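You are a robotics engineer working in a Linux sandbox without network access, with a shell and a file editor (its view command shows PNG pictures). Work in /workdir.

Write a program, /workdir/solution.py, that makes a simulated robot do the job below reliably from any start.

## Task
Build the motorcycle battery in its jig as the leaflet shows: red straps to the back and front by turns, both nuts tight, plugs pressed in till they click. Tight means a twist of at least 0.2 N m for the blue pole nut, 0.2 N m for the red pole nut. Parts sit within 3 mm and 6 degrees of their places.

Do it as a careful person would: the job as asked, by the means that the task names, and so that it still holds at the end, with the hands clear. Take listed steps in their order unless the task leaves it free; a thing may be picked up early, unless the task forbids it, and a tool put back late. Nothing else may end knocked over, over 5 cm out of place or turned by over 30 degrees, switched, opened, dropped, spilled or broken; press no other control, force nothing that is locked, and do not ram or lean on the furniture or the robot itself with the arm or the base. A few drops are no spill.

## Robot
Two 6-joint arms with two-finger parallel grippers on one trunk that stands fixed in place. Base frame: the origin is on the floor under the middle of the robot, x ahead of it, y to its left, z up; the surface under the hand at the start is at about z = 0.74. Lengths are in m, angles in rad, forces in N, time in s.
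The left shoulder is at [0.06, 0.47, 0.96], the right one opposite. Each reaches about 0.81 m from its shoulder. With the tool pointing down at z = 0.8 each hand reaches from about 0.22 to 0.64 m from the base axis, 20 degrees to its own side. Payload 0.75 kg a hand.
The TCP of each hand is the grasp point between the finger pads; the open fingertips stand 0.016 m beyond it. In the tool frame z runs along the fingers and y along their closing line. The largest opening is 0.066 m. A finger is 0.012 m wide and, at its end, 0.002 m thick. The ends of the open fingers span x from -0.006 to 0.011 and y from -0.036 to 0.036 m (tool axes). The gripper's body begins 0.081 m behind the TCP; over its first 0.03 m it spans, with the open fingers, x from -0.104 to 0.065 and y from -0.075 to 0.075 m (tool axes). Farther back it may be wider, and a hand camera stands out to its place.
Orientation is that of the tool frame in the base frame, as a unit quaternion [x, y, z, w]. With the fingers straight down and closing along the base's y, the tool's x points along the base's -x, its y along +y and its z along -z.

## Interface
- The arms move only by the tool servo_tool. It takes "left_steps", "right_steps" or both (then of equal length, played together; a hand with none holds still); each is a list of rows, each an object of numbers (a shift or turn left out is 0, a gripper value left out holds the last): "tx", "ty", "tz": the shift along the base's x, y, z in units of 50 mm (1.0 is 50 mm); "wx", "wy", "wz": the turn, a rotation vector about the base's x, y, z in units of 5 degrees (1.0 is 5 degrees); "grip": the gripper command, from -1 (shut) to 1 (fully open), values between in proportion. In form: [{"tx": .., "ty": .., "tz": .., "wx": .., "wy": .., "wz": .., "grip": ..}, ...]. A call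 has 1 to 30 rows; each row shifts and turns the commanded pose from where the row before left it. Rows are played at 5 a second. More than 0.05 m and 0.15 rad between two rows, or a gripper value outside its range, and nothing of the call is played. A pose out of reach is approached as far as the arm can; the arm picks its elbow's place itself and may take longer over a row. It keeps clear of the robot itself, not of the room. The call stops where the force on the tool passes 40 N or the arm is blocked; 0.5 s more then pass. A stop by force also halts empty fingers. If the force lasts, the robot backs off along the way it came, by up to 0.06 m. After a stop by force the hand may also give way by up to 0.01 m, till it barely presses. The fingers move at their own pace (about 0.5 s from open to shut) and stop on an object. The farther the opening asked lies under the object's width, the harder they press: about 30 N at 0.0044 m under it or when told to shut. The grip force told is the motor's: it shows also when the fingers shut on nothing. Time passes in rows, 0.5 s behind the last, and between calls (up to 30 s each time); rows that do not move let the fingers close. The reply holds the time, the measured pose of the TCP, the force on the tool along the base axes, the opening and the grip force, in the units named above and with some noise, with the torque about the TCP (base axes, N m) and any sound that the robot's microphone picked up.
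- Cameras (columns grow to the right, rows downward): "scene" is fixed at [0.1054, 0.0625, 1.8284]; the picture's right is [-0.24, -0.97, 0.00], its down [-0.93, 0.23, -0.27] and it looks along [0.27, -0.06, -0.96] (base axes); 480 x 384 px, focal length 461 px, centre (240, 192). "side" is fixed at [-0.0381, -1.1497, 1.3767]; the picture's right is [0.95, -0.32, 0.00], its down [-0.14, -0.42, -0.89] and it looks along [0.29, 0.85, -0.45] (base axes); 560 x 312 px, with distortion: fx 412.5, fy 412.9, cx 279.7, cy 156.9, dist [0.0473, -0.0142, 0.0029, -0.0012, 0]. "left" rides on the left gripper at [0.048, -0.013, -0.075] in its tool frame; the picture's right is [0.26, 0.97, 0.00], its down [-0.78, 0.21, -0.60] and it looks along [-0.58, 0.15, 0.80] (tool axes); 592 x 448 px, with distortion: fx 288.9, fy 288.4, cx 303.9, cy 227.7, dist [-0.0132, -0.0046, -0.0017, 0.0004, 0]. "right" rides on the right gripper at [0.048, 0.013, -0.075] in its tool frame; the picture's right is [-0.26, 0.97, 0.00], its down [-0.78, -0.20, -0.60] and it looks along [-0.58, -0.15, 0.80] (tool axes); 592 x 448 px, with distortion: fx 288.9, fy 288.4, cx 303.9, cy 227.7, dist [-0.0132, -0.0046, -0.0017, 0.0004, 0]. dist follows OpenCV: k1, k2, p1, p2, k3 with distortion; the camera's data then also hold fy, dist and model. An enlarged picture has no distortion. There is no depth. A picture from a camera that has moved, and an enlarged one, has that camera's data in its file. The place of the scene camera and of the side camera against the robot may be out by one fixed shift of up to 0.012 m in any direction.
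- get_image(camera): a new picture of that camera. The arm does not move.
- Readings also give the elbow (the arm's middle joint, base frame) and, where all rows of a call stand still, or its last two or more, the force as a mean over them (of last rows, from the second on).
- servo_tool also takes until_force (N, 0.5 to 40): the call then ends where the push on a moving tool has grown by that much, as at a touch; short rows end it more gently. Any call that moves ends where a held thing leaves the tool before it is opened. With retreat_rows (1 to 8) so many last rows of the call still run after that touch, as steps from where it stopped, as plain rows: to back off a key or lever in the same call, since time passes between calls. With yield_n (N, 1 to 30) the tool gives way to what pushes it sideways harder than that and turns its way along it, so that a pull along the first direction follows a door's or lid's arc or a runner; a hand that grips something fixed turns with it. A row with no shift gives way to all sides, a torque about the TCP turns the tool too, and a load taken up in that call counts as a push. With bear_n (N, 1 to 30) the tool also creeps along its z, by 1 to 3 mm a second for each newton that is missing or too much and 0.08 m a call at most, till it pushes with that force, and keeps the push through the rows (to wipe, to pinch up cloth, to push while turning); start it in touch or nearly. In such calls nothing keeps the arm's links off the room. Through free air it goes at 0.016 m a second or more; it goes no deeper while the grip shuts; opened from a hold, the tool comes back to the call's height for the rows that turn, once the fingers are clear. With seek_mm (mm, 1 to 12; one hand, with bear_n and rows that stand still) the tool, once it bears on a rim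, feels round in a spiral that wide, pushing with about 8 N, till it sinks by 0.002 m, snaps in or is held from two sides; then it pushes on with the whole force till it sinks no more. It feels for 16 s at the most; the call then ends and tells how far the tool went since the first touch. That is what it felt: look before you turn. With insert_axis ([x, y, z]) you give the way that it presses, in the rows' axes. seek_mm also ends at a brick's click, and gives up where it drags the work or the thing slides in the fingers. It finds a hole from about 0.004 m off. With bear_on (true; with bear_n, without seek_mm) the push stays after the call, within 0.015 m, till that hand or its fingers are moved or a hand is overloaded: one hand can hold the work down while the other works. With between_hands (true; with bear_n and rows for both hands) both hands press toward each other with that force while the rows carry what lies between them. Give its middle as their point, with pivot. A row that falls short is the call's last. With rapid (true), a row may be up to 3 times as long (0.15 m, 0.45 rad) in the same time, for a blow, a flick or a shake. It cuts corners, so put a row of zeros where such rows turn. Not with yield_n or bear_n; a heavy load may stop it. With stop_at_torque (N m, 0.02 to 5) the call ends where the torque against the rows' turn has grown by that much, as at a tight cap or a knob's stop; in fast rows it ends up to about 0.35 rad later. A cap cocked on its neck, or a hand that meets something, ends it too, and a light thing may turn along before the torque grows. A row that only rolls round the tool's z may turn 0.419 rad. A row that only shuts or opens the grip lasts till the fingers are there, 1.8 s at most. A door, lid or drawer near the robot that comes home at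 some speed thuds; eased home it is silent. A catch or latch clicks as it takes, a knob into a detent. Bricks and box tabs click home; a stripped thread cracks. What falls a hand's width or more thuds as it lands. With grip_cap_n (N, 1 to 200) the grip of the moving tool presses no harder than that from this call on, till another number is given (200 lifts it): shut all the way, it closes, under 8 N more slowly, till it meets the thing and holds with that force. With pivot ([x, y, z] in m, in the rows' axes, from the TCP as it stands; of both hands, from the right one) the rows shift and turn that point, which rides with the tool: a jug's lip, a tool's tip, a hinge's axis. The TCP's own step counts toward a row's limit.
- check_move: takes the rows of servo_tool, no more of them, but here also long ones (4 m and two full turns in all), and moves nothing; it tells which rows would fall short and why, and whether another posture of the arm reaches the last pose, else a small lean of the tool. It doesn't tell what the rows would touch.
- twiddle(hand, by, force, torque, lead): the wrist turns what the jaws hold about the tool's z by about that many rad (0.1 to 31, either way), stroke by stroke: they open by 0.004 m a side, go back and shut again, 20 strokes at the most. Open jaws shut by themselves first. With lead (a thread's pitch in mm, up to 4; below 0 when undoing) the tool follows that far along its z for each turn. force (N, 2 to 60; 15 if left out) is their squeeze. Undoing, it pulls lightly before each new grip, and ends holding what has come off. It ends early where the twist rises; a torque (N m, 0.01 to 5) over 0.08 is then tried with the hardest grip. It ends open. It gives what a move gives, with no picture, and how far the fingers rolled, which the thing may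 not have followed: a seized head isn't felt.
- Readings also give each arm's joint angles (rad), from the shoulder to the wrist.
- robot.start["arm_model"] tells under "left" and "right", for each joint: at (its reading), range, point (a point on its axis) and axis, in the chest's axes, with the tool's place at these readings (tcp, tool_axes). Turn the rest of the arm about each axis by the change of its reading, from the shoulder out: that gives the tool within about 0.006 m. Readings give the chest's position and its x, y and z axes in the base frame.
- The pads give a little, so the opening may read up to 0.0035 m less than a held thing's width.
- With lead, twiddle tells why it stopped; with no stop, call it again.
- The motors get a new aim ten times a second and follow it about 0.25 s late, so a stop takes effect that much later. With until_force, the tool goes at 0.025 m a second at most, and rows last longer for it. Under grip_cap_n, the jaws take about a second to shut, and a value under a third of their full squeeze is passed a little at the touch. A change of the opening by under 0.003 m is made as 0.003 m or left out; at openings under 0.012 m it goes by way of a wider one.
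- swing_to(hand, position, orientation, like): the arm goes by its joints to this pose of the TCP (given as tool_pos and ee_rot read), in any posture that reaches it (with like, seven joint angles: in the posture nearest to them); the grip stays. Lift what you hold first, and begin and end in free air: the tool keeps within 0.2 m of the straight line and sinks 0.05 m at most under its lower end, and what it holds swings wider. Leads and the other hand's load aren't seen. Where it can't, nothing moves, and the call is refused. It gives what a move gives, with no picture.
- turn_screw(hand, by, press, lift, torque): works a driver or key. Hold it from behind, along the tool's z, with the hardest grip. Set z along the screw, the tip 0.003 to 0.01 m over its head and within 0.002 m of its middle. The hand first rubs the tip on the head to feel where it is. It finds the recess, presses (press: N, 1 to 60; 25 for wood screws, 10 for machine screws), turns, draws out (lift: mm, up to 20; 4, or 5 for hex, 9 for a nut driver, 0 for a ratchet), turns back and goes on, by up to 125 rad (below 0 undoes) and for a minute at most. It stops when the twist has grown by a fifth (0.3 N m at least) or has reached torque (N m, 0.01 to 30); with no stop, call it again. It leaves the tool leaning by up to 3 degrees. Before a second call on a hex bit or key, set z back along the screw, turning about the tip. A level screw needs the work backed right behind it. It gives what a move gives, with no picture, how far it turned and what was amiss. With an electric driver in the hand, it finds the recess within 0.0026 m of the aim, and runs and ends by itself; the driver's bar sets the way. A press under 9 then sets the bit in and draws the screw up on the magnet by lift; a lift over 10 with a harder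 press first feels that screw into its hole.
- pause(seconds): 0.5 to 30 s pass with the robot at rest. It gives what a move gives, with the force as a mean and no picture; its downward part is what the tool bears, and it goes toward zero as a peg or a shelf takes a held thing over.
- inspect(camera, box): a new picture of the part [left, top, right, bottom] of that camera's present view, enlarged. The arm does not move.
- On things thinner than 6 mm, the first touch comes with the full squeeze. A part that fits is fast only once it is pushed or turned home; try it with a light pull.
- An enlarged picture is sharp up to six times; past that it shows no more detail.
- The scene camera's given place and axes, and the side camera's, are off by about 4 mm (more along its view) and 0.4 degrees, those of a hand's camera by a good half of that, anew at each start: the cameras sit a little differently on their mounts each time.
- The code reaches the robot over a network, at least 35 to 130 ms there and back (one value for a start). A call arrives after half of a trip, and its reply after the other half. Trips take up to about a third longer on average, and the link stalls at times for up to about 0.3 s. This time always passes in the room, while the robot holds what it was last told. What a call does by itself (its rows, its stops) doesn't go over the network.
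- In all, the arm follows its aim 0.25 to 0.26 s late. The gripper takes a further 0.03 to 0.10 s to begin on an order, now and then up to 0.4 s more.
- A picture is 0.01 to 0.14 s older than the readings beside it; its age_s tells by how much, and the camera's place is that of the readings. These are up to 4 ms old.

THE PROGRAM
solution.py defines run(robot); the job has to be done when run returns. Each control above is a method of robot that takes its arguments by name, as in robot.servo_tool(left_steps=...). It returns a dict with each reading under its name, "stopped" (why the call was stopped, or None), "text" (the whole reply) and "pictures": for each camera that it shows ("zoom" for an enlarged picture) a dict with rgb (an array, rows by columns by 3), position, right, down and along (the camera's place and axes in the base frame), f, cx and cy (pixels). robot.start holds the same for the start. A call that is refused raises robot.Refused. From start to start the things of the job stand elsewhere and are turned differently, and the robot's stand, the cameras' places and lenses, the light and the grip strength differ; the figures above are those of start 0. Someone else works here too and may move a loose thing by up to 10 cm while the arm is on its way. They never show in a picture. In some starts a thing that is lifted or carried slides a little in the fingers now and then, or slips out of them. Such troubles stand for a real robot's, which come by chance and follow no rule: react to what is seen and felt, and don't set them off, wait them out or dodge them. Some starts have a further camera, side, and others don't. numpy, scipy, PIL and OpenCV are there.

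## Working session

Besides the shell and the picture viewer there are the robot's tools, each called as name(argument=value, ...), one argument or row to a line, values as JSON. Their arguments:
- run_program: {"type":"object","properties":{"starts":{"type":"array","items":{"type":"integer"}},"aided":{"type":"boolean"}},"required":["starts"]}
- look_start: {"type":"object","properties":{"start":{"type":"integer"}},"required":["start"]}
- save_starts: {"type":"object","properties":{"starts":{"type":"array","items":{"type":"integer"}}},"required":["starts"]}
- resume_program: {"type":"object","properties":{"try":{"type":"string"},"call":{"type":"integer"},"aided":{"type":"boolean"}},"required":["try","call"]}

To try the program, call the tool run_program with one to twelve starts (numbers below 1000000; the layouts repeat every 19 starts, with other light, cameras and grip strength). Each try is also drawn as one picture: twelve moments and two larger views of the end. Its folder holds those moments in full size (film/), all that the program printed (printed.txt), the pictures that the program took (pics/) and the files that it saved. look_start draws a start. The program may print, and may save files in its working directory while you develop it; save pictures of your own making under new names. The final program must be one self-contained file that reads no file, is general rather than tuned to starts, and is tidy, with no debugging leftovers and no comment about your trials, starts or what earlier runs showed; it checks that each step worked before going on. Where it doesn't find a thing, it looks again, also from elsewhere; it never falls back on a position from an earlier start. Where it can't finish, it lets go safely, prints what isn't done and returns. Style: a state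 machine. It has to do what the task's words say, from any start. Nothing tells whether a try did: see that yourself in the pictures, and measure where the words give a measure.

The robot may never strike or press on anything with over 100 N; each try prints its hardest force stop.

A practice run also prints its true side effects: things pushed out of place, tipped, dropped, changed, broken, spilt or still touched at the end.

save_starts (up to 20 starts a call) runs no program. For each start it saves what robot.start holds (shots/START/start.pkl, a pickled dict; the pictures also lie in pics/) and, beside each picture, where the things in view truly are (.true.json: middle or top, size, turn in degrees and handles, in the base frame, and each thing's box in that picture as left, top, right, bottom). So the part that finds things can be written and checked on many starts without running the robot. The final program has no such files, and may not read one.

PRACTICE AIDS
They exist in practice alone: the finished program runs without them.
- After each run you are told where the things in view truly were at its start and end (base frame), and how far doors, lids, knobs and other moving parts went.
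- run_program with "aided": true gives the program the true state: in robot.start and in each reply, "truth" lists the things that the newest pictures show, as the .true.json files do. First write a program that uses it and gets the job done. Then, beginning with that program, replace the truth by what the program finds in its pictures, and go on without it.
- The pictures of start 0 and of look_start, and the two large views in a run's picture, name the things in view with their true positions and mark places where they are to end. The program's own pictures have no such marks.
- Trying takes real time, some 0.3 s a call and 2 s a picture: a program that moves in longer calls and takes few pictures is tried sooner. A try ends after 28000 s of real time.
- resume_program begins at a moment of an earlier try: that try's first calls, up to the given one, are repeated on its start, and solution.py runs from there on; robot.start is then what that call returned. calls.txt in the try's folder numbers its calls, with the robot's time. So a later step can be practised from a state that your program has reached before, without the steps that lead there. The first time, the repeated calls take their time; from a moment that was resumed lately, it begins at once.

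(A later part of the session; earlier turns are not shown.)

```bash
cd /workdir; cat src/s3_vision.py src/s4_models.py
```

```text
# ---------------------------------------------------------------- matching shapes to pictures

ANY, BRIGHT, DARK, RED, BLUE, YELLOW, GREEN, NOT_GREEN, NOT_BLUE = range(9)

PAD = 80

# score: the share of a shape's edges that is found; evidence also grows with their number.
Fit = namedtuple('Fit', 'pose score evidence information')


def channels(rgb):
    """What is higher inside an edge of each kind than outside it."""
    r, g, b = rgb[..., 0], rgb[..., 1], rgb[..., 2]
    total = r + g + b + 0.2
    light = 0.35 * np.log(total)
    green = (2 * g - r - b) / total
    blue = (b - r) / total
    return np.stack([light, light, -light, (r - np.maximum(g, b)) / total, blue,
                     1.3 * (0.65 * r + 0.35 * g - b) / total, green, -green, -blue], -1)


class Shape:
    """Points on the edges of a thing, and the solids with which it hides them.

    A row holds a point, the edge's direction, the way into the thing, the kind of edge and
    two face normals: the edge shows where just one of those faces is turned to the eye.
    A round thing has a spin: how far it may have to be turned about its axis to fit.
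    """

    def __init__(self, *placed):
        self.rows = np.zeros((0, 16))
        self.solids = []
        self.spin = None
        for shape, pose in placed:
            rows = shape.rows.copy()
            rows[:, :3] = apply(pose, rows[:, :3])
            for k in (3, 6, 10, 13):
                rows[:, k:k + 3] = rows[:, k:k + 3] @ pose[:3, :3].T
            self.rows = np.r_[self.rows, rows]
            self.solids += [(solid, back @ inverse(pose)) for solid, back in shape.solids]

    def add(self, solid):
        self.solids.append((solid, np.eye(4)))

    def line(self, a, b, inward, kind, count, faces=(UP, -UP)):
        a, b = np.array(a, float), np.array(b, float)
        t = (np.arange(count)[:, None] + 1) / (count + 1)
        rest = np.r_[unit(b - a), inward, kind, faces[0], faces[1]]
        self.rows = np.r_[self.rows, np.c_[a + (b - a) * t, np.tile(rest, (count, 1))]]

    def rectangle(self, x, y, z, kind, counts):
        for k in (0, 1):
            self.line((x[0], y[k], z), (x[1], y[k], z), (0, 1 - 2 * k, 0), kind, counts[0])
            self.line((x[k], y[0], z), (x[k], y[1], z), (1 - 2 * k, 0, 0), kind, counts[1])

    def circle(self, centre, radius, kind, count=20, axes=np.eye(3)):
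        for d in polygon(0, 0, 0, 1, count) @ axes.T:
            along = np.cross(axes[:, 2], d) * MM
            self.line(centre + radius * d - along, centre + radius * d + along, -d, kind, 1)

    def outline(self, layers, kind, around=1, upward=3):
        """The silhouette of a convex body given as polygons, one above the other."""
        layers = np.array(layers)
        ahead = np.roll(layers, -1, 1)
        sides = unit(np.cross(ahead[:-1] - layers[:-1], layers[1:] - layers[:-1]))
        ends = np.broadcast_to(UP, sides[:1].shape)
        faces = np.r_[-ends, sides, ends]
        around = np.broadcast_to(around, layers.shape[1])
        upward = np.broadcast_to(upward, len(sides))
        for i, j in np.ndindex(layers.shape[:2]):
            pair = faces[i, j], faces[i + 1, j]
            self.line(layers[i, j], ahead[i, j], -pair[0] - pair[1], kind, around[j], pair)
            if i < len(sides):
                pair = sides[i, j - 1], sides[i, j]
                self.line(layers[i, j], layers[i + 1, j], -pair[0] - pair[1], kind, upward[i], pair)

    def body(self, layers, kind, around=1, upward=3):
        self.outline(layers, kind, around, upward)
        self.add(Solid(layers))

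    def cloud(self):
        return np.concatenate([apply(inverse(back), solid.cloud()) for solid, back in self.solids])

    def hides(self, points, eye, margin):
        hidden = np.zeros(len(points), bool)
        for solid, back in self.solids:
            hidden |= solid.hides(apply(back, points), apply(back, eye), margin)
        return hidden


class View:
    """One picture, freed of distortion, with its camera's pose in the world."""

    def __init__(self, picture, camera=None):
        self.focal = np.array([picture['f'], picture.get('fy', picture['f'])])
        self.centre = np.array([picture['cx'], picture['cy']]) - 0.5
        rgb = picture['rgb']
        if 'dist' in picture:
            matrix = np.r_[np.c_[np.diag(self.focal), self.centre], [[0, 0, 1]]]
            rgb = cv2.undistort(rgb, matrix, np.array(picture['dist'], float))
        self.image = rgb.astype(np.float32) / 255
        self.size = np.array(rgb.shape[1::-1])
        self.camera = told_pose(picture) if camera is None else camera
        self.blockers = []
        self.known_slopes = {}

    def pixels(self, points):
        X = apply(inverse(self.camera), points)
        return X[..., :2] / np.maximum(X[..., 2:], 1e-4) * self.focal + self.centre

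    def scale(self, point):
        """Pixels to the metre at a point."""
        return self.focal[0] / np.linalg.norm(point - self.camera[:3, 3])

    def on_level(self, pixels, z):
        """Where the rays through these pixels meet the level z."""
        flat = (np.asarray(pixels) - self.centre) / self.focal
        rays = np.concatenate([flat, np.ones_like(flat[..., :1])], -1) @ self.camera[:3, :3].T
        return self.camera[:3, 3] + rays * (z - self.camera[2, 3]) / rays[..., 2:]

    def sees(self, points, border=4):
        u = self.pixels(points)
        seen = ((u > border) & (u < self.size - 1 - border)).all(-1)
        for shape, pose, margin in self.blockers:
            back = inverse(pose)
            seen[seen] = ~shape.hides(apply(back, points[seen]), apply(back, self.camera[:3, 3]), margin)
        return seen

    def showing(self, shape, pose):
        """Which of the shape's edge points can be seen."""
        eye = apply(inverse(pose), self.camera[:3, 3])
        rows = shape.rows
        toward = unit(eye - rows[:, :3])
        shown = (toward * rows[:, 10:13]).sum(1) * (toward * rows[:, 13:16]).sum(1) < 0
        shown[shown] = self.sees(apply(pose, rows[shown, :3]))
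        shown[shown] = ~shape.hides((rows[:, :3] + 0.7 * MM * toward)[shown], eye, -0.2 * MM)
        return shown

    def normals(self, rows, pose):
        u, along, inside = (self.pixels(apply(pose, rows[:, :3] + 1e-4 * d))
                            for d in (0, rows[:, 3:6], rows[:, 6:9]))
        across = unit(along - u)[:, ::-1] * (-1, 1)
        return u, across * np.where((across * (inside - u)).sum(1) < 0, -1, 1)[:, None]

    def match(self, u, across, kinds, reach):
        """For each point the distance to the likeliest edge across it, and that edge's weight."""
        steps = np.arange(-np.ceil(reach) - 4, np.ceil(reach) + 5)
        profile = 0
        for aside in (-1.5, 0, 1.5):
            at = (u + aside * across[:, ::-1] * (-1, 1))[:, None] + across[:, None] * steps[:, None]
            profile += cv2.remap(self.image, np.float32(at), None, cv2.INTER_LINEAR,
                                 borderMode=cv2.BORDER_REPLICATE) / 3
        slopes = gaussian_filter1d(channels(profile), 0.9, axis=1, order=1, mode='nearest')
        slopes[..., ANY] = np.sqrt(slopes[..., ANY] ** 2 + 0.5 * (slopes[..., [RED, BLUE, GREEN]] ** 2).sum(-1))
        each = np.arange(len(u))
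        g = slopes[each, :, kinds]
        peaks = (g >= np.roll(g, 1, 1)) & (g > np.roll(g, -1, 1)) & (g > 0.004) & (np.abs(steps) <= reach + 1)
        merit = peaks * np.sqrt(np.clip(g, 0, 0.06)) * np.exp(-(steps / reach) ** 2)
        best = np.clip(merit.argmax(1), 1, len(steps) - 2)
        a, b, c = (g[each, best + k] for k in (-1, 0, 1))
        distance = steps[best] + np.clip(0.5 * (a - c) / np.minimum(a - 2 * b + c, -1e-9), -1, 1)
        return distance, peaks[each, best] * np.clip(b / 0.02, 0, 1)

    def jacobian(self, rows, pose, across):
        """Pixels across each edge for a twist of the thing in its own axes."""
        T = inverse(self.camera) @ pose
        X = apply(T, rows[:, :3])
        scaled = across * self.focal / X[:, 2:]
        g = np.c_[scaled, -(scaled * X[:, :2]).sum(1) / X[:, 2]] @ T[:3, :3]
        return np.c_[g, np.cross(rows[:, :3], g)]

    def fit(self, shape, expected, covariance, pose):
        """Pulls the shape onto the picture's edges, beginning at a pose."""
        blur = float(np.clip(self.scale(pose[:3, 3]) / 4000, 1, 2))
        prior = np.linalg.inv(covariance + 1e-12 * np.eye(6))
        if shape.spin is not None:
            prior = block_diag(np.linalg.inv(covariance[:5, :5]), (shape.spin + 1e-4) ** -2)
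        for turn, reach in enumerate(blur * np.array([8, 6, 4, 3, 2, 2])):
            if turn in (0, 2):
                rows = shape.rows[self.showing(shape, pose)]
            if len(rows) < 10:
                return Fit(expected, 0.0, -np.inf, np.zeros((6, 6)))
            u, across = self.normals(rows, pose)
            distance, weight = self.match(u, across, rows[:, 9].astype(int), reach)
            J = self.jacobian(rows, pose, across)
            pull = prior @ untwist(inverse(expected) @ pose)
            step = np.zeros(6)
            for width in (reach, reach / 2, max(0.6 * blur, reach / 4)):
                w = 0.3 * weight / (1 + ((distance - J @ step) / width) ** 2) ** 2 / blur ** 2
                information = J.T @ (J * w[:, None])
                step = np.linalg.solve(information + prior, J.T @ (w * distance) - pull)
            pose = pose @ twist(step)
        hits = weight * np.exp(-((distance - J @ step) / blur) ** 2)
        if shape.spin is not None:
            pose = pose @ frame(R=rot_z(-untwist(inverse(expected) @ pose)[5]))
        return Fit(pose, hits.mean(), (hits - 0.3).sum(), information)

    def slopes(self, cell):
        """The slopes of each channel, down and to the right, in the picture made so many times smaller."""
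        if cell not in self.known_slopes:
            small = channels(cv2.GaussianBlur(self.image, (0, 0), max(1.0, 0.7 * cell))[::cell, ::cell])
            self.known_slopes[cell] = [np.pad(g.transpose(2, 0, 1), ((0, 0), (PAD, PAD), (PAD, PAD)))
                                       for g in np.gradient(small, axis=(0, 1))]
        return self.known_slopes[cell]

    def guesses(self, shape, pose, reach, rolls, scales):
        """The merits and poses at which the shape, shifted in the picture by up to reach pixels, meets most edges."""
        rows = shape.rows[self.showing(shape, pose)]
        count = len(rows)
        if count < 10:
            return []
        rows = rows[::count // 300 + 1]
        kinds = rows[:, 9].astype(int)
        u, across = self.normals(rows, pose)
        cell = max(1, round(reach / 16))
        m = int(reach / cell) + 1
        down, right = (sliding_window_view(g, (2 * m + 1,) * 2, (1, 2)) for g in self.slopes(cell))
        middle = u.mean(0)
        X = apply(inverse(self.camera) @ pose, rows[:, :3].mean(0))
        found = []
        for roll, scale in itertools.product(rolls, scales):
            R = rot_z(roll)[:2, :2]
            x, y = np.round(((u - middle) @ R.T * scale + middle) / cell).astype(int).T + PAD - m
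            nx, ny = np.float32(R @ across.T)[..., None, None]
            slope = nx * right[kinds, y, x] + ny * down[kinds, y, x]
            slope[kinds == ANY] = np.abs(slope[kinds == ANY])
            merit = (np.clip(slope, -0.01, 0.03).mean(0) - 0.004) * np.sqrt(count)
            peaks = np.argwhere(merit == cv2.dilate(merit, np.ones((5, 5))))
            for y, x in sorted(peaks, key=lambda peak: -merit[tuple(peak)])[:3]:
                ray = unit(np.r_[X[:2] / X[2] + cell * np.array([x - m, y - m]) / self.focal, 1])
                change = frame(R=rot(np.cross(unit(X), ray))) @ frame(X * (1 / scale - 1), rot(unit(X) * roll))
                found.append((merit[y, x], self.camera @ change @ inverse(self.camera) @ pose))
        return found

    def search(self, shape, poses, covariance, reach, rolls=(0,), scales=(1,), count=3):
        """The best fit within reach, in metres, of any of some poses."""
        guesses = [(merit, pose, start) for pose in poses for merit, start in
                   self.guesses(shape, pose, reach * self.scale(apply(pose, shape.rows[:, :3].mean(0))), rolls, scales)]
        starts = [guess[1:] for guess in sorted(guesses, key=lambda guess: -guess[0])[:count]]
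        return max((self.fit(shape, pose, covariance, start @ frame(R=rot_z(spin)))
                    for pose, start in starts + [(poses[0], poses[0])] for spin in {0, shape.spin or 0}),
                   key=lambda fit: fit.evidence)

    def patches(self, colour, size):
        """The middles of patches of a colour that are about so many pixels across, the clearest first."""
        r, g, b = np.moveaxis(self.image, -1, 0)
        tint = {RED: r - np.maximum(g, b) - np.maximum(g - b, 0), GREEN: g - np.maximum(r, b),
                BLUE: b - np.maximum(r, g), YELLOW: np.minimum(r, g) - b - np.abs(r - g) / 2}[colour] / (r + g + b + 0.2)
        near = cv2.GaussianBlur(tint, (0, 0), size / 4)
        merit = np.minimum(near, near - cv2.GaussianBlur(tint, (0, 0), size))
        peaks = np.argwhere((merit == cv2.dilate(merit, np.ones((int(size) | 1,) * 2))) & (merit > 0.02))
        return [peak[::-1] for peak in sorted(peaks, key=lambda peak: -merit[tuple(peak)])]


def told_pose(picture):
    u, _, v = np.linalg.svd(np.c_[picture['right'], picture['down'], picture['along']])
    return frame(picture['position'], u @ v)


# ---------------------------------------------------------------- what things look like

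FINGERTIP = np.array([3.3, 0, 15.6]) * MM       # middle of the fingers' ends, in the tool's axes

# The case stands on the table with its front toward -x and the minus end toward +y.
CASE_X, CASE_Y, RIM, CASE_FLOOR = 36.75 * MM, 70.25 * MM, 107.5 * MM, 10.5 * MM
JIG_X, JIG_Y, JIG_TOP = 59.5 * MM, 99.5 * MM, 6 * MM
CELL_Y = (2.5 - np.arange(6)) * 23 * MM


def finger_solids(opening):
    sections = ((15.6, -1.6, 8.3, 0, 1.6), (-32, -19, 20, 4, 24), (-50, -27, 27, 5, 26), (-80, -18, 18, 8, 26))
    return [Solid([(x * MM, side * (opening / 2 + y * MM), z * MM)
                   for z, x0, x1, y0, y1 in sections for x in (x0, x1) for y in (y0, y1)])
            for side in (-1, 1)]


def hand_shape(opening):
    """The outline of the fingertips as the hand's own camera sees it."""
    shape = Shape()
    for side in (-1, 1):
        back, front, outer, back_up, outer_up = (
            (x * MM, side * (opening / 2 + y * MM), z * MM) for x, y, z in
            ((-1.6, 0, 15.6), (8.3, 0, 15.6), (8.3, 1.6, 15.6), (-11.6, 2.7, -13), (11.3, 9.9, -1.1)))
        shape.line(back, front, (0, side, -1), DARK, 10)
        shape.line(back, back_up, (0, side, 0), DARK, 16)
        shape.line(outer, outer_up, (-1, 0, 0), DARK, 12)
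    return shape


def hand_shadow(opening):
    shape = Shape()
    for solid in finger_solids(opening):
        shape.add(solid)
    return shape


def case_shape():
    shape = Shape()
    shape.rectangle((-CASE_X, CASE_X), (-CASE_Y, CASE_Y), RIM, BRIGHT, (24, 46))
    for y in CELL_Y:
        shape.rectangle((-34.25 * MM, 34.25 * MM), (y - 10.25 * MM, y + 10.25 * MM), RIM, DARK, (14, 4))
    for x, y in itertools.product((-CASE_X, CASE_X), (-CASE_Y, CASE_Y)):
        shape.line((x, y, 0.032), (x, y, RIM), (-x, -y, 0), ANY, 20)
    shape.rectangle((-JIG_X, JIG_X), (-JIG_Y, JIG_Y), JIG_TOP, BRIGHT, (30, 50))
    for y, kind in ((53.5 * MM, BLUE), (-53.5 * MM, RED)):
        shape.circle(np.array([-CASE_X, y, 80.3 * MM]), 9.5 * MM, kind, 16, rot_y(np.pi / 2))
    shape.add(box((-CASE_X, -CASE_Y, 0), (CASE_X, CASE_Y, RIM)))
    shape.add(box((-JIG_X, -JIG_Y, 0), (JIG_X, JIG_Y, JIG_TOP)))
    for end in (-1, 1):
        shape.add(box((-0.024, end * CASE_Y, 0), (0.024, end * (CASE_Y + 0.013), 0.026)))
        for y in (-0.043, 0.043):
            shape.add(box((end * CASE_X, y - 0.011, 0), (end * (CASE_X + 0.013), y + 0.011, 0.026)))
    return shape


# Every part has its origin in the middle of its foot. A group has its red strap toward +x.
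STRAP_X, POST_TOP = 19 * MM, 141 * MM


def post_shape():
    """The brass end of a post, with the origin in its top."""
    shape = Shape()
    shape.body([polygon(0, 0, z * MM, r * MM, 20) for z, r in ((-13, 4), (-1.5, 4), (0, 3.1))], YELLOW, 1, (10, 1))
    shape.circle(np.zeros(3), 3.1 * MM, ANY, 12)
    return shape


def group_shape(post):
    """Post is +1 for one on the red strap, -1 for one on the grey strap, 0 for none."""
    shape = Shape((post_shape(), frame((post * STRAP_X, 0, POST_TOP)))) if post else Shape()
    shape.body([oblong((-32.8, 32.8), (-6.7, 6.7), z) * MM for z in (0, 90)], BLUE, (14, 0, 14, 0), 18)
    for y in ((-9, -7.3), (7.3, 9)):
        shape.body([oblong((-31, 31), y, z) * MM for z in (0, 87)], NOT_BLUE, (16, 0, 16, 0), 18)
    for side, lug in ((1, 5), (-1, 9)):
        layers = [oblong((side * 19 - 5.7 + c, side * 19 + 5.7 - c), (c - 7.7, 7.7 - c), z) * MM
                  for z, c in ((96.6, 0), (107, 0), (108, 1))]
        shape.outline(layers, RED if side > 0 else ANY, 5, (4, 0))
        shape.add(Solid(layers))
        shape.add(box(np.array([side * 19 - 5, -lug, 86]) * MM, np.array([side * 19 + 5, lug, 97]) * MM))
    if post:
        shape.circle(np.array([post * STRAP_X, 0, 110 * MM]), 7.5 * MM, BRIGHT)
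        shape.add(column(post * STRAP_X, 0, 7.5 * MM, 108 * MM, 110 * MM))
        shape.add(column(post * STRAP_X, 0, 4 * MM, 110 * MM, 128 * MM))
    return shape


COVER_TOP, RIDGE_TOP, RIDGE_X = 24 * MM, 36 * MM, 21 * MM


def cover_shape():
    """It lies as on the case: the ridge toward +x, the minus end toward +y."""
    shape = Shape()
    shape.body([oblong((-40.5, 40.5), (-74, 74), z) * MM for z in (0, 24)], DARK, (14, 24, 14, 24), 4)
    shape.rectangle((8 * MM, 34 * MM), (-74 * MM, 74 * MM), RIDGE_TOP, ANY, (4, 24))
    shape.add(box((8 * MM, -74 * MM, COVER_TOP), (34 * MM, 74 * MM, RIDGE_TOP)))
    for y in CELL_Y:
        shape.circle(np.array([RIDGE_X, y, RIDGE_TOP]), 5.2 * MM, DARK, 14)
    for end, kind in ((1, BLUE), (-1, RED)):
        shape.circle(np.array([-STRAP_X, end * CELL_Y[0], COVER_TOP]), 5.15 * MM, DARK, 14)
        shape.circle(np.array([-STRAP_X, end * 34.4 * MM, COVER_TOP]), 9 * MM, kind)
    return shape


def ring_shape(radius, bore, height, kind):
    shape = Shape()
    shape.body([polygon(0, 0, z * MM, radius * MM, 32) for z in (0, height)], kind, 1, 4)
    for z in (0, height):
        shape.circle(z * MM * UP, radius * MM, ANY, 24)
        shape.circle(z * MM * UP, bore * MM, DARK, 24)
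    return shape


def nut_shape(kind):
    """A twelve-sided head on a round collar."""
    shape = Shape()
    head = [polygon(0, 0, z * MM, 12.5 * MM, 12) @ rot_z(15 * DEG) for z in (4, 15)]
    shape.body(head, kind, 3, 4)
    shape.body([polygon(0, 0, z * MM, 8 * MM) for z in (0, 4)], ANY, 1, 2)
    for a, b in zip(head[1], np.roll(head[1], -1, 0)):
        shape.line(a, b, -(a + b) * (1, 1, 0), ANY, 3)
    shape.circle(np.zeros(3), 8 * MM, ANY, 24)
    for z in (0, 15):
        shape.circle(z * MM * UP, 4.2 * MM, DARK, 24)
    return shape


def plug_shape():
    shape = Shape()
    shape.body([polygon(0, 0, z * MM, r * MM, 32) for z, r in ((11, 8.8), (23.2, 8.8), (24, 8))], YELLOW, 1, (6, 0))
    shape.body([polygon(0, 0, z * MM, r * MM, 16) for z, r in ((0, 3.3), (3, 4.8), (11, 4.8))], YELLOW, 1, (2, 4))
    shape.circle(24 * MM * UP, 8 * MM, ANY, 16)
    return shape


def leaflet_shape():
    """The origin is in the middle of its lower edge."""
    corners = np.array([(0, -210, 2), (0, 210, 2), (156, 210, 270), (156, -210, 270)]) * MM
    face = unit(np.array([-270, 0, 156]))
    shape = Shape()
    for a, b in zip(corners, np.roll(corners, -1, 0)):
        shape.line(a, b, corners.mean(0) - (a + b) / 2, BRIGHT, 40, (face, -face))
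    shape.add(Solid([corners, corners * (1, 1, 0) + (0.002, 0, 0)]))
    return shape


CASE, LEAFLET, POST = case_shape(), leaflet_shape(), post_shape()

# What a part is supplied in: its foot's height there, and about that foot the holder and what hides the part.
Holder = namedtuple('Holder', 'height solid screen')
RACK = Holder(6 * MM, box((-0.04, -0.024, -0.006), (0.04, 0.024, 0.026)), box((-0.04, -0.011, -0.006), (0.04, 0.011, 0.07)))
TRAY = Holder(7 * MM, box((-0.02, -0.02, -0.007), (0.02, 0.02, 0.0105)), box((-0.02, -0.02, -0.007), (0.02, 0.02, 0.01)))


class Kind:
    """A sort of part; sizes are given in mm and angles in degrees.

    grip: where the fingertips take it; width: how wide it is there; mark: the colour and place of
    a patch by which it is first noticed; holds: the turns and slides of a hand that holds it
    (any turn, for a round part); sides: how it may lie, as turns from upright; squeeze: the grip
    force in N; pad: where, across the fingertip, it is held; spin: see Shape.
    """

    def __init__(self, name, shape, grip, width, mark, holds=None, sides=((0, 90, 0),),
                 holder=None, squeeze=200, pad=3.3, spin=0):
        self.name, self.shape, self.grip, self.width = name, shape, np.array(grip) * MM, width * MM
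        self.colour, self.mark = mark[0], np.array(mark[1:]) * MM
        self.round = holds is None
        self.sure = 0.64 if self.round else 0.46        # the score from which a fit is trusted
        self.holds = np.array(holds or [(turn, 0) for turn in range(0, 360, 15)]) * (DEG, MM)
        self.squeeze, self.pad = squeeze, np.r_[pad * MM, FINGERTIP[1:]]
        self.cloud = shape.cloud()
        self.middle = (self.cloud.min(0) + self.cloud.max(0)) / 2
        self.rests = [np.eye(4)]
        for side in sides:
            pose = frame(R=rot(np.array(side) * DEG)) @ frame(-self.middle)
            self.rests.append(raised(pose, -apply(pose, self.cloud)[:, 2].min()))
        self.holder, self.supplied = holder, Shape((shape, np.eye(4)))
        if holder:
            self.supplied.add(holder.screen)
        shape.spin = self.supplied.spin = spin * DEG if self.round else None

    def grasp(self, turn, slide, lean):
        """The tool's pose in the part's axes. A leaning finger puts its lower corner to the grip."""
        R = hand_axes(turn, lean)
        point = self.grip + (0, slide, 5 * MM * abs(np.sin(lean))) + 4.5 * MM * R[:, 2] * (1, 1, 0)
        return frame(point - R @ self.pad, R)


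MINUS, PLAIN, PLUS = (
    Kind(name, group_shape(post), (0, 0, 94.5), 49.6, (RED, 19, 0, 104), ((90, 0), (-90, 0)),
         ((90, 0, 0), (-90, 0, 0)), RACK)
    for name, post in (('minus end group', -1), ('plate group', 0), ('plus end group', 1)))
COVER = Kind('cover', cover_shape(), (21, 0, 26.5), 26, (RED, -19, -34.4, 24),
             list(itertools.product((90, -90), (0, 23, -23, 46, -46))), ())
SEAL = Kind('seal', ring_shape(10.5, 4.5, 8, GREEN), (0, 0, 2), 21, (GREEN, 0, 0, 4), squeeze=9)
BUSH = Kind('bush', ring_shape(8.5, 4.4, 9, YELLOW), (0, 0, 2.5), 17, (YELLOW, 0, 0, 4.5))
BLUE_NUT, RED_NUT = (
    Kind(name, nut_shape(colour), (0, 0, 5), 24.2, (colour, 0, 0, 10), sides=((0, 90, 0), (0, 180, 0)), pad=1, spin=15)
    for name, colour in (('blue nut', BLUE), ('red nut', RED)))
PLUG = Kind('plug', plug_shape(), (0, 0, 14.5), 17.6, (YELLOW, 0, 0, 17), sides=((0, 90, 0), (0, 180, 0)), holder=TRAY)
GROUPS, NUTS = (MINUS, PLAIN, PLUS), (BLUE_NUT, RED_NUT)
KINDS = GROUPS + NUTS + (COVER, SEAL, BUSH, PLUG)


# ---------------------------------------------------------------- the leaflet's steps

COVER_SEAT = frame((0, 0, 101 * MM))
POST_END = CASE_FLOOR + POST_TOP
PITCH = 1.25 * MM
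TIGHT = 0.33            # N m at the wrist, with a margin over what the leaflet asks

# seat: the part's place in the case's axes; entry: its height over the seat when it first meets
# what guides it; depth: how far it must sink from there to be in; catch: how far off it still goes in.
Step = namedtuple('Step', 'name kind seat entry depth catch')


def leaflet_steps(far_end):
    """The plugs go in from the far end of their row on, so that the hand never passes over one."""
    steps = [Step(f'{kind.name} in cell {cell + 1}', kind, frame((0, CELL_Y[cell], CASE_FLOOR), rot_z(cell % 2 * np.pi)),
                  RIM - CASE_FLOOR, 6 * MM, 2 * MM)
             for kind, cell in ((MINUS, 0), (PLAIN, 2), (PLAIN, 4), (PLAIN, 1), (PLAIN, 3), (PLUS, 5))]
    steps.append(Step('cover', COVER, COVER_SEAT, 29 * MM, 6 * MM, 2 * MM))
    for kinds, height, depth in (((SEAL, SEAL), 125, 3.5), ((BUSH, BUSH), 133, 3.5), (NUTS, 142, 4)):
        steps += [Step(f'{kind.name} on the {pole} post', kind, frame((-STRAP_X, y, height * MM)),
                       POST_END - height * MM, depth * MM, 1.5 * MM)
                  for kind, pole, y in zip(kinds, ('minus', 'plus'), CELL_Y[[0, 5]])]
    return steps + [Step(f'plug in cell {cell + 1}', PLUG, frame((RIDGE_X, CELL_Y[cell], 126 * MM)), 11 * MM, 5 * MM, 1.7 * MM)
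                    for cell in np.argsort(-far_end * CELL_Y)]
```

```bash
cd /workdir; cat src/s5_look.py; 
```

```text
# ---------------------------------------------------------------- looking

class SceneCamera:
    def __init__(self, robot):
        self.robot, self.name = robot, 'scene'

    def camera(self):
        return told_pose(self.robot.start['pictures']['scene'])


def look(eye, points=None):
    """A picture from a hand or the scene camera, enlarged to these points if any are given."""
    whole = View(eye.robot.start['pictures'][eye.name], eye.camera())
    if points is not None:
        u = np.clip(whole.pixels(np.reshape(points, (-1, 3))), 0, whole.size)
        half = whole.size / 2 * max(1 / 5, ((np.ptp(u, axis=0) + 24) / whole.size).max())
    if points is None or half[0] > 0.4 * whole.size[0]:
        picture = eye.robot.get_image(camera=eye.name)['pictures'][eye.name]
    else:
        middle = np.clip((u.min(0) + u.max(0)) / 2, half, whole.size - half)
        corners = [int(round(v)) for v in (*(middle - half), *(middle + half))]
        picture = eye.robot.inspect(camera=eye.name, box=corners)['pictures']['zoom']
    view = View(picture, eye.camera())
    if isinstance(eye, Arm):
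        view.blockers.append((hand_shadow(eye.opening), eye.tool(), 1.2 * MM))
    return view


def around(shape, pose, spare):
    """Points that span a shape with some room to spare."""
    points = apply(pose, shape.rows[:, :3])
    return np.concatenate([points + spare * np.array(side) for side in itertools.product((-1, 1), repeat=3)])


def seen_from(arm, pose):
    """Covariance, in a thing's own axes, of where it shows given the doubt about the camera."""
    return carried(inverse(pose) @ frame(arm.camera()[:3, 3]), arm.camera_covariance())


def resting(kind, pose, level, height, tilt, turn):
    """Covariance, in its own axes, of a part's pose from the doubts in mm and degrees along the world's."""
    return carried(frame(kind.middle, pose[:3, :3].T),
                   spread(np.array([level, level, height]) * MM, np.array([tilt, tilt, turn]) * DEG))


def refind(view, part, reach):
    """Fits a part near its pose. It is taken to lie flat unless it clearly rests on something."""
    flat, propped = (view.search(part.shape, [part.pose], resting(part.kind, part.pose, 6, height, tilt, 6), reach)
                     for height, tilt in ((1.2, 0.7), (6, 6)))
    change = difference(propped.pose, flat.pose)
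    apart = abs(change[2]) > 4 * MM or np.linalg.norm(change[3:5]) > 3 * DEG
    return propped if apart and propped.score > flat.score + 0.1 else flat


def sort_of_group(view, part):
    """Which of the groups, which differ only in their posts, best fits the picture."""
    covariance = resting(part.kind, part.pose, 1, 1, 1, 1)
    return max(GROUPS, key=lambda kind: view.fit(Part(kind, None, part.supplied).shape, part.pose, covariance, part.pose).evidence
               + 4 * (kind is part.kind))


def on_table(xs, ys, yaws):
    return [frame((x, y, TABLE), rot_z(yaw * DEG)) for x, y, yaw in itertools.product(xs, ys, yaws)]


def find_case(scene):
    level = spread((0.05, 0.05, 0.0005), (0.002, 0.002, 0.1))
    poses = on_table(np.arange(0.33, 0.7, 0.08), np.arange(-0.24, 0.33, 0.08), range(-24, 25, 8))
    rough = look(scene).search(CASE, poses, level, 0.05, count=8)
    return look(scene, around(CASE, rough.pose, 0.03)).search(CASE, [rough.pose], level, 0.03, count=6)


def find_leaflet(eye, case):
    view = look(eye)
    view.blockers.append((CASE, case, 0))
    poses = on_table(case[0, 3] + np.arange(0.12, 0.35, 0.07), case[1, 3] + np.arange(-0.21, 0.22, 0.07), range(-27, 28, 3))
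    return view.search(LEAFLET, poses, spread((0.05, 0.05, 0.002), (0.002, 0.01, 0.05)), 0.045, count=8)


def find_fingers(arm):
    """Measures how the camera sits on the hand from the fingertips in its picture; gives a score too."""
    shape, tool = hand_shape(arm.opening), arm.camera() @ inverse(arm.mount)
    view = look(arm, around(shape, tool, 2 * MM))
    view.blockers = []
    fit = view.search(shape, [tool], carried(frame(arm.mount[:3, 3]), spread(2.5 * MM, 0.25 * DEG)), 6 * MM)
    return fit.score, inverse(fit.pose) @ view.camera


def sight_case(arm, case):
    """Looks at the case and adds what that tells about the arm to its calibration."""
    if len(arm.sightings) < 2:
        view = look(arm)
        fit = view.search(CASE, [case], seen_from(arm, case), 0.07, np.arange(-9, 10, 3) * DEG, (0.93, 1, 1.07), 6)
    else:
        view = look(arm, around(CASE, case, 0))
        fit = view.search(CASE, [case], seen_from(arm, case), 0.03 if len(arm.sightings) < 5 else 0.015, count=4)
    if fit.score > 0.4:
        camera = case @ inverse(fit.pose) @ view.camera
        covariance = carried(moved(case, -camera[:3, 3]), np.linalg.inv(fit.information + np.eye(6)))
        arm.sightings.append((arm.q, camera, covariance))
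        arm.calibrate()


def lookouts(arm, case, aims, random):
    """Safe and easy poses of the tool in which its camera has one of the aims clear of the fingers."""
    sight = unit(np.array([-0.27, -0.1 * arm.side, 1]))
    for aim in aims:
        eye = np.array([random.uniform(0.18, case[0, 3] + 0.08), -arm.side * random.uniform(-0.15, 0.5),
                        random.uniform(0.97, 1.12)])
        ray, level = unit(aim - eye), rot_z(random.uniform(-1.7, 1.7))[:, 1]
        if np.linalg.norm(aim - eye) < 0.48 and ray[2] < -0.5:
            R = Rotation.align_vectors([ray, level], [sight, (0, 1, 0)], weights=(1000, 1))[0].as_matrix()
            tool = frame(eye - R @ arm.lens[:3, 3], R)
            if tool[2, 3] > 0.965 and tool[0, 3] > 0.2 and tool[2, 1] ** 2 < 0.4 and arm.strain(tool) < 0.7:
                yield tool


def calibration_poses(arm, case, random):
    """Yields, one after the other, the views of the case that tell most about the arm."""
    aim = case[:3, 3] + 0.07 * UP
    poses = list(lookouts(arm, case, [aim] * 1700, random))
    senses = np.array([arm.sensitivity(arm.joints_for(tool)) for tool in poses])
    distances = np.array([np.linalg.norm(tool[:3, 3] - aim) for tool in poses])
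    while poses:
        gain = np.linalg.slogdet(senses @ arm.doubt @ senses.transpose(0, 2, 1) + spread(0.6 * MM, 0.15 * DEG))[1]
        effort = [np.abs(difference(tool, arm.tool())[3:]).max() for tool in poses]
        best = np.argmax(gain - 0.4 * np.array(effort) - distances * (20 if len(arm.sightings) < 2 else 3))
        senses, distances = np.delete(senses, best, 0), np.delete(distances, best)
        yield poses.pop(best)


def survey_poses(arms, table, near, random):
    """Yields the arm and pose that best show what has not been seen yet, most of all near a point."""
    spots = table.case[:3, 3] + list(itertools.product(np.arange(-0.22, 0.33, 0.025), np.arange(-0.6, 0.6, 0.025), [0.01]))
    wanted = np.exp(-(np.linalg.norm((spots - near)[:, :2] / (0.25, 0.5), axis=1)) ** 2)
    choices, qualities = [], []
    for arm in arms:
        view = View(arm.robot.start['pictures'][arm.name])
        for tool in lookouts(arm, table.case, random.choice(spots, 2000), random):
            if tool[2, 2] < -0.75:
                view.camera = tool @ arm.lens
                view.blockers = [(hand_shadow(MAX_OPENING), tool, 2 * MM), (CASE, table.case, 0.01), (LEAFLET, table.leaflet, 0)]
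                steep = unit(view.camera[:3, 3] - spots)[:, 2]
                choices.append((arm, tool))
                qualities.append(view.sees(spots, 25) * np.clip((steep - 0.6) / 0.25, 0, 1))
    while True:
        best = np.argmax(np.dot(qualities, wanted))
        wanted *= 1 - 0.85 * qualities.pop(best)
        yield choices.pop(best)


def explanations(view, table, pixel, colour, level):
    """For each kind and way of lying, the part that best explains a patch of colour, and its fit."""
    for kind in (kind for kind in KINDS if kind.colour == colour and kind not in (MINUS, PLUS)):
        for rest, height in itertools.product(kind.rests, {TABLE, level if kind.round else TABLE}):
            over = apply(rest, kind.mark)[2]
            supplied = (rest is kind.rests[0] and height == TABLE and kind.holder is not None
                        and table.has_pocket(kind.holder, view.on_level(pixel, TABLE + kind.holder.height + over), kind.mark[0]))
            mark = view.on_level(pixel, height + over + (kind.holder.height if supplied else 0))
            if not in_plain_view(view, mark):
                continue
            lever = np.linalg.norm((apply(rest, kind.cloud) - apply(rest, kind.mark))[:, :2], axis=1).max()
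            yaws = [0] if kind.round and abs(rest[2, 2]) > 0.9 else np.arange(0, 2 * np.pi, min(0.26, 6 * MM / lever))
            poses = [frame(mark, rot_z(yaw) @ rest[:3, :3]) @ frame(-kind.mark) for yaw in yaws]
            part = Part(kind, None, supplied)
            fit = view.search(part.shape, poses, resting(kind, rest, 6, 1, 0.5, 6), 7 * MM)
            part.pose = fit.pose
            yield part, fit


def in_plain_view(view, point):
    return (0.15 < point[0] < 0.85 and abs(point[1]) < 0.7 and unit(view.camera[:3, 3] - point)[2] > 0.45
            and view.sees(point[None] + 3 * MM * np.r_[np.eye(3)[:2], -np.eye(3)[:2]], 8).all())


def scan(eye, table, missing, leeway):
    """Adds the missing parts that show from here to the table; the leeway admits poorer fits."""
    view = look(eye)
    fingers, relief = view.blockers, Relief(table.obstacles(), 3 * MM)
    size = 0.018 * view.focal[0] / (view.camera[2, 3] - TABLE)
    for colour in (RED, GREEN, BLUE, YELLOW):
        for pixel in view.patches(colour, size):
            if not any(kind.colour == colour for kind in missing()):
                break
            if table.explains(view, pixel, colour):
                continue
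            view.blockers = fingers + table.blockers()
            found = explanations(view, table, pixel, colour, relief.level(view, pixel))
            rivals = [part for part, fit in sorted(found, key=lambda pair: -pair[1].evidence) if fit.score > 0.3][:4]
            if not rivals:
                continue
            close = look(eye, around(rivals[0].shape, rivals[0].pose, 0.04 if rivals[0].kind is PLAIN else 0.012))
            close.blockers += table.blockers()
            part, fit = max(((part, refind(close, part, 4 * MM)) for part in rivals), key=lambda pair: pair[1].evidence)
            part.pose = fit.pose
            if part.kind is PLAIN:
                if not close.sees(apply(part.pose, [(x, 0, POST_TOP) for x in (-STRAP_X, STRAP_X)])).all():
                    continue
                part.kind = sort_of_group(close, part)
            if fit.score > part.kind.sure - leeway and fit.evidence > 12 and part.kind in missing():
                table.parts.append(part)
```

```bash
cd /workdir; cat src/s6_plan.py
```

```text
# ---------------------------------------------------------------- the table, and ways to move things

TRAVEL = TABLE + 0.18           # height at which the lowest point of hand and load passes over all else
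LOW = TABLE + 0.03              # and at which a load is carried where nothing is in its way
TABLE_FRONT = -0.19             # how far the table can be used in front of the case's middle
RELAY_PLACES = [(0.32, -0.12), (0.32, -0.03), (0.32, 0.03), (0.32, 0.12), (0.52, -0.2), (0.5, 0.28)]
HAND_BODY = [box((-0.027, -0.076, -0.112), (0.027, 0.076, -0.079)),
             box((0.02, -0.028, -0.125), (0.068, 0.028, -0.071)),
             box((-0.105, -0.026, -0.14), (-0.02, 0.026, -0.086)),
             column(0, 0, 0.045, -0.25, -0.11)]
HAND_CLOUD = np.concatenate([solid.cloud(0.012) for solid in finger_solids(0.04) + HAND_BODY])
LEANS = sorted(np.arange(-135, 136, 5) * DEG, key=abs)
MAX_SLANT = 56 * DEG

# reach and grasp: the tool's pose in the part's axes as it takes the part and as it then holds it;
# target: where the part is to go; last: whether that is its seat.
Move = namedtuple('Move', 'cost arm part lean reach grasp target last')
NO_MOVE = Move(np.inf, None, None, None, None, None, None, False)


class Part:
    def __init__(self, kind, pose, supplied=False):
        self.kind, self.pose, self.supplied = kind, pose, supplied
        self.fitted = self.on_thread = False
        self.failures = []          # arms and leans with which moving it went wrong

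    @property
    def shape(self):
        return self.kind.supplied if self.supplied else self.kind.shape


class Relief:
    """The height of what stands on the table, widened by a margin."""

    CELL, CORNER, SIZE = 3 * MM, np.array([0.0, -0.75]), np.array([300, 500])

    def __init__(self, points, margin):
        heights = np.full(self.SIZE, TABLE)
        np.maximum.at(heights, self.cells(points), points[:, 2])
        size = 2 * round(margin / self.CELL) + 1
        self.heights = cv2.dilate(heights, cv2.getStructuringElement(cv2.MORPH_ELLIPSE, (size, size)))

    def cells(self, points):
        return tuple(np.moveaxis(np.clip((points[..., :2] - self.CORNER) / self.CELL, 0, self.SIZE - 1).astype(int), -1, 0))

    def headroom(self, points):
        return points[:, 2] - self.heights[self.cells(points)]

    def level(self, view, pixel):
        """The height of the surface on which a small thing that shows at a pixel would lie."""
        ray = view.on_level(pixel, np.arange(TABLE + 0.15, TABLE, -2 * MM)[:, None])
        return self.heights[self.cells(ray[np.argmax(self.headroom(ray) < 6 * MM)])]


class Table:
    """What is known to stand on the table."""

    def __init__(self, case, leaflet):
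        self.case, self.leaflet = case, leaflet
        self.parts = []
        walls = CASE.cloud()
        walls = np.r_[walls[walls[:, 2] < RIM - MM], CASE.rows[:, :3]]
        self.fixed = np.r_[apply(case, walls), apply(leaflet, LEAFLET.solids[0][0].cloud(6 * MM))]
        self.pockets = None

    def place_holders(self):
        """The rack and the tray are grids of pockets, which are told from the parts that stand in them."""
        self.pockets = []
        for holder in (RACK, TRAY):
            feet = [apply(inverse(self.case), part.pose[:3, 3]) for part in self.parts
                    if part.supplied and part.kind.holder is holder]
            for a, b in itertools.product(feet, feet):
                foot = apply(self.case, (a[0], b[1], holder.height))
                if np.linalg.norm(a - b) < 0.06 and not self.has_pocket(holder, foot):
                    self.pockets.append((holder, foot))
                    self.fixed = np.r_[self.fixed, apply(frame(foot, self.case[:3, :3]), holder.solid.cloud())]

    def has_pocket(self, holder, point, aside=0.0):
        """Whether a pocket lies about so far aside of a point; at first any point may have one."""
        return self.pockets is None or any(holder is other and np.linalg.norm((point - foot)[:2]) < aside + 0.012
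                                           for other, foot in self.pockets)

    def obstacles(self, but=None):
        return np.concatenate([self.fixed] + [apply(part.pose, part.kind.cloud)
                                              for part in self.parts if part is not but])

    def blockers(self, but=()):
        """The shapes that may hide others, but for some parts or shapes."""
        things = [(part.kind.shape, part.pose) for part in self.parts if part not in but]
        return [(shape, pose, 0.3 * MM) for shape, pose in things + [(CASE, self.case), (LEAFLET, self.leaflet)]
                if shape not in but]

    def explains(self, view, pixel, colour):
        """Whether a patch of colour is that of a part that is known already."""
        marks = np.reshape([apply(part.pose, part.kind.mark) for part in self.parts if part.kind.colour == colour], (-1, 3))
        return (np.linalg.norm(view.on_level(pixel, marks[:, 2:]) - marks, axis=1) < 0.012).any()

    def free_spots(self, part, rest):
        """Stances with room around them in which the part can be put down: between the arms, or before one."""
        relief = Relief(self.obstacles(part), 3 * MM)
        free = relief.heights == TABLE
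        free[:int(max(0.22, self.case[0, 3] + TABLE_FRONT) / relief.CELL)] = False
        room = distance_transform_edt(free) * relief.CELL
        places = np.array(list(itertools.product(np.arange(0.26, 0.66, 0.012), np.arange(-0.36, 0.36, 0.012))))
        for yaw in [0] if part.kind.round and abs(rest[2, 2]) > 0.9 else np.arange(0, 360, 30) * DEG:
            pose = frame(R=rot_z(yaw)) @ rest
            footprint = np.unique(np.round(apply(pose, part.kind.cloud)[:, :2] / (8 * MM)), axis=0) * 8 * MM
            gap = room[relief.cells(places[:, None] + footprint)].min(1)
            merit = np.where(gap > 0.012, np.minimum(gap, 0.05), -1)
            for best in {np.argmax(merit - 0.25 * np.linalg.norm(places - wish, axis=1)) for wish in RELAY_PLACES}:
                if merit[best] > 0:
                    yield Stance(self, part, moved(pose, (*places[best], TABLE)))


def clearance(tool, solids, points):
    """The least distance of the hand from some points."""
    local, least = apply(inverse(tool), points), 0.012
    for solid in solids:
        near = local[((local > solid.points.min(0) - least) & (local < solid.points.max(0) + least)).all(1)]
        least = min(least, solid.distance(near).min(initial=least))
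    return least


def trunk_gap(arm, tool):
    """How far the hand, where the robot reckons it to be, stays from the robot's own trunk."""
    if tool[0, 3] > 0.38:
        return 0.1
    x, y, z = apply(arm.chain(arm.joints_for(tool))[0], HAND_CLOUD).T
    return min(np.maximum(x - 0.18, z - 0.83).min(), np.max([x - 0.15, 0.36 - abs(y), z - 0.95], axis=0).min())


def hover(arm, tool, height, point=FINGERTIP):
    """The pose raised, and tipped toward the shoulder about a point of the tool if it is too far."""
    tool = raised(tool, height)
    pivot = apply(tool, point)
    tip = turned_about(pivot, rot(unit(np.cross(UP, arm.shoulder - pivot)) * DEG))
    for _ in range(35):
        if arm.stretch(tool) < 0.598:
            break
        tool = tip @ tool
    return tool


class Stance:
    """A pose of a part, from which it has to go straight up by so much, and how it can be held there."""

    def __init__(self, table, part, pose, rise=0.03, gap=12 * MM):
        self.table, self.part, self.pose, self.rise = table, part, pose, rise
        self.fingers = finger_solids(min(part.kind.width + gap, MAX_OPENING))
        self.efforts = functools.cache(self.efforts)

    def points(self):
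        points = self.table.obstacles(self.part)
        return points[np.linalg.norm(points - self.pose[:3, 3] - 0.1 * UP, axis=1) < 0.27]

    def reach(self, turn, slide, lean):
        """The tool's pose for a hold. A group that is not upright is taken at its tilt, as it then swings upright."""
        kind = self.part.kind
        tilt = np.arctan2(*self.pose[2, 1:3]) * np.sign(turn) if kind in GROUPS else 0
        return self.pose @ kind.grasp(turn, slide, lean - tilt)

    @property
    def tilt(self):
        return 0 if self.part.kind in GROUPS else tilt_of(self.pose)

    def efforts(self, arm, lean):
        """What speaks against each of the part's holds."""
        holds = self.part.kind.holds
        if abs(abs(lean) - self.tilt) > MAX_SLANT or np.linalg.norm(self.pose[:3, 3] - arm.shoulder) > 0.95:
            return np.full(len(holds), np.inf)
        return np.array([self.effort(arm, self.reach(turn, slide, lean)) + abs(slide) / 0.04 for turn, slide in holds])

    def effort(self, arm, tool, slack=0.0):
        """What speaks against a pose of the tool here; slack widens the limits."""
        slant = np.arccos(np.clip(-tool[2, 2], -1, 1))
        lowest = min(apply(tool, finger.points)[:, 2].min() for finger in self.fingers) - TABLE
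        if slant > MAX_SLANT + slack / 3 or lowest < -(0.5 + 20 * slack) * MM:
            return np.inf
        if (strain := arm.strain(tool)) >= 1 + slack:
            return np.inf
        strain = max(strain, arm.strain(raised(tool, self.rise)), (0.03 - trunk_gap(arm, tool)) / 0.02)
        if strain >= 1 + slack:
            return np.inf
        above = hover(arm, tool, 0.07)
        fingers = clearance(tool, self.fingers, self.points)
        body = min(clearance(tool, HAND_BODY, self.points),
                   apply(tool, HAND_CLOUD[HAND_CLOUD[:, 2] < -0.06])[:, 2].min() - TABLE,
                   clearance(above, self.fingers + HAND_BODY, self.points) if above[2, 2] != tool[2, 2] else 1)
        if fingers < (0.5 - 10 * slack) * MM or body < (3 - 10 * slack) * MM:
            return np.inf
        return (0.5 * (slant / (25 * DEG)) ** 2 + (tool[2, 1] / 0.3) ** 2 + 2 * strain ** 2
                + 2 * max(0, 1 - fingers / (5 * MM)) ** 2 + 3 * max(0, 1 - body / (12 * MM)) ** 2)


def skim(arm, relief, goal, corners):
    """The poses in which the held part follows some corners as low as it can; the hand turns on the longest leg."""
    foot, load = arm.foot(), arm.load()
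    stops = np.array([apply(arm.tool(), foot), *corners, apply(goal, foot)])
    lengths = np.linalg.norm(np.diff(stops[:, :2], axis=0), axis=1)
    q0, q1, tools = arm.q, arm.joints_for(goal), [arm.tool()]
    for leg, length in enumerate(lengths):
        turning = leg == lengths.argmax()
        count = int(max(length / 0.025, turning * np.abs(q1 - q0).max() / 0.14)) + 1
        for t in np.arange(1, count + 1) / count:
            tool = arm.tool(q0 + t * (q1 - q0)) if turning else tools[-1]
            tools.append(moved(tool, (1 - t) * stops[leg] + t * stops[leg + 1] - apply(tool, foot)))
    feet = np.array([apply(tool, foot)[2] for tool in tools])
    heights = np.maximum(LOW, feet + [0.014 - relief.headroom(apply(tool, load)).min() for tool in tools])
    heights = maximum_filter1d(heights, 3)
    heights[[0, -1]] = np.maximum(heights, feet)[[0, -1]]
    heights[-2] = heights[-2:].max()
    return [hover(arm, tool, height, foot) for tool, height in zip(tools, heights - feet)]


def low_route(arm, table, goal):
    """The way for a held part on which it would fall least far, and not behind the case; None if there is none."""
    relief, foot = Relief(table.obstacles(arm.part), 0.021), arm.foot()
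    start, end = (apply(inverse(table.case) @ tool, foot) for tool in (arm.tool(), goal))
    front = -CASE_X - 0.035 - arm.part.kind.cloud[:, 0].max()
    gate, corner = (front, end[1], end[2]), (front, np.sign(start[1]) * (CASE_Y + 0.07), end[2])
    limit = max(0.9, arm.strain(arm.tool()), arm.strain(goal)) + 0.1

    def risk(tools):
        feet = np.array([apply(inverse(table.case) @ tool, foot) for tool in [arm.tool(), *tools, goal]])
        behind = (feet[:, 0] > 0.02) & (np.abs(feet[:, 1]) < CASE_Y + 0.06)
        return np.linalg.norm(np.diff(feet, axis=0), axis=1) @ (feet[:, 2] * (1 + 2 * behind))[1:]

    routes = [skim(arm, relief, goal, [apply(table.case, point) for point in corners])
              for corners in ([], [gate], [corner, gate])]
    return next((tools for tools in sorted(routes, key=risk)
                 if all(arm.strain(tool) < limit and trunk_gap(arm, tool) > 0.008 for tool in tools)), None)


def best_move(arms, start, end, limit=np.inf):
    """The easiest way for one arm to take a part from one stance to another, if it costs less than the limit."""
    part, kind, best = start.part, start.part.kind, NO_MOVE._replace(cost=limit)
    tilts = np.array([start.tilt, end.tilt])
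    for lean, arm in itertools.product(LEANS, arms):
        slants = np.abs(abs(lean) - tilts)
        if slants.max() > MAX_SLANT or 0.5 * (slants ** 2).sum() / (25 * DEG) ** 2 > best.cost:
            continue
        warned = sum(3 for failed in part.failures if failed[0] is arm and abs(failed[1] - lean) < 8 * DEG)
        picks = start.efforts(arm, lean) + (0.3 if lean < 0 else 0) + warned
        if picks.min() >= best.cost:
            continue
        places = end.efforts(arm, lean)
        i, j = (picks.argmin(), places.argmin()) if kind.round else [(picks + places).argmin()] * 2
        if picks[i] + places[j] < best.cost:
            reach, grasp = inverse(part.pose) @ start.reach(*kind.holds[i], lean), kind.grasp(*kind.holds[i], lean)
            target = end.pose @ frame(R=rot_z(kind.holds[j, 0] - kind.holds[i, 0]))
            best = Move(picks[i] + places[j], arm, part, lean, reach, grasp, target, False)
    return best if best.arm else NO_MOVE


def askew(table, part):
    """Stances in which a small part is taken as if it were tipped a little, to keep the hand off its neighbours."""
    return [Stance(table, part, raised(turned_about(part.pose[:3, 3], rot(7 * DEG * axis)) @ part.pose, 2 * MM))
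            for axis in polygon(0, 0, 0, 1, 6)]


def relay(arms, starts, spots, goal, best):
    """The first move of a way over spots on the table, if one is easier than the best move so far."""
    detour = 8.0 if goal.part.kind.holder else 4.0
    reached = [(0.0, start, None) for start in starts]
    while reached:
        cost, stance, first = reached.pop(min(range(len(reached)), key=lambda k: reached[k][0]))
        if cost >= best.cost:
            break
        if first and stance not in spots:
            continue
        spots = [spot for spot in spots if spot is not stance]
        move = best_move(arms, stance, goal, best.cost - cost)
        if move.arm:
            best = (first or move._replace(last=True))._replace(cost=cost + move.cost)
        for spot in spots if cost + detour < best.cost and cost < 4 * detour else ():
            move = best_move(arms, stance, spot, best.cost - cost - detour)
            if move.arm:
                reached.append((cost + detour + move.cost, spot, first or move))
    return best


def make_room(table, arms):
    """A move that takes a small part away from the place that both arms reach best."""
    def distance(thing):
        return np.linalg.norm(thing.pose[:2, 3] - (table.case[0, 3] + TABLE_FRONT + 0.08, 0))

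    for part in sorted(table.parts, key=distance):
        if part.kind.round and not (part.fitted or part.supplied) and distance(part) < 0.11:
            start = Stance(table, part, part.pose)
            moves = [best_move(arms, start, spot) for spot in table.free_spots(part, np.eye(4)) if distance(spot) > 0.13]
            if any(move.arm for move in moves):
                return min(moves, key=lambda move: move.cost)
    return NO_MOVE


def plan(table, arms, parts, goal):
    """The first move on the easiest way to bring one of some like parts to a goal, by way of the table if need be."""
    kind, best = parts[0].kind, NO_MOVE
    starts = [Stance(table, part, part.pose)
              for part in sorted(parts, key=lambda part: np.linalg.norm((part.pose - goal.pose)[:2, 3]))]
    for start in starts:
        move = best_move(arms, start, goal, best.cost - 0.5)
        best = move._replace(last=True) if move.arm else best
    for start in starts:
        rests = [rest for rest in kind.rests if tilt_of(rest) < min(start.tilt + 0.3, 2)]
        spots = [spot for rest in rests for spot in table.free_spots(start.part, rest)] if best.cost > 4 else []
        best = relay(arms, [start], spots, goal, best)
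        if best.arm is None and kind.round:
            best = relay(arms, askew(table, start.part), spots, goal, best)
        if best.arm:
            return best
    return NO_MOVE if kind.round else make_room(table, arms)


def best_stroke(table, arms, nut):
    """The arm, its lean and the highest and lowest turn between which it can best screw a nut on."""
    stance, turns = Stance(table, nut, nut.pose, 0.015, 9 * MM), nut.kind.holds[:, 0]
    best = 0, None
    for lean, arm in itertools.product(np.arange(0, 51, 5) * DEG, arms):
        easy = np.tile(stance.efforts(arm, lean) < 1.7 + 0.5 * (lean / (25 * DEG)) ** 2, 2)
        for first in range(len(turns)):
            count = np.argmin(np.r_[easy[first:first + len(turns) - 3], False]) - 1
            merit = count / (1 + (lean / (30 * DEG)) ** 2)
            if merit > best[0]:
                best = merit, (arm, lean, turns[first] + count * turns[1], turns[first])
    return best[1]
```

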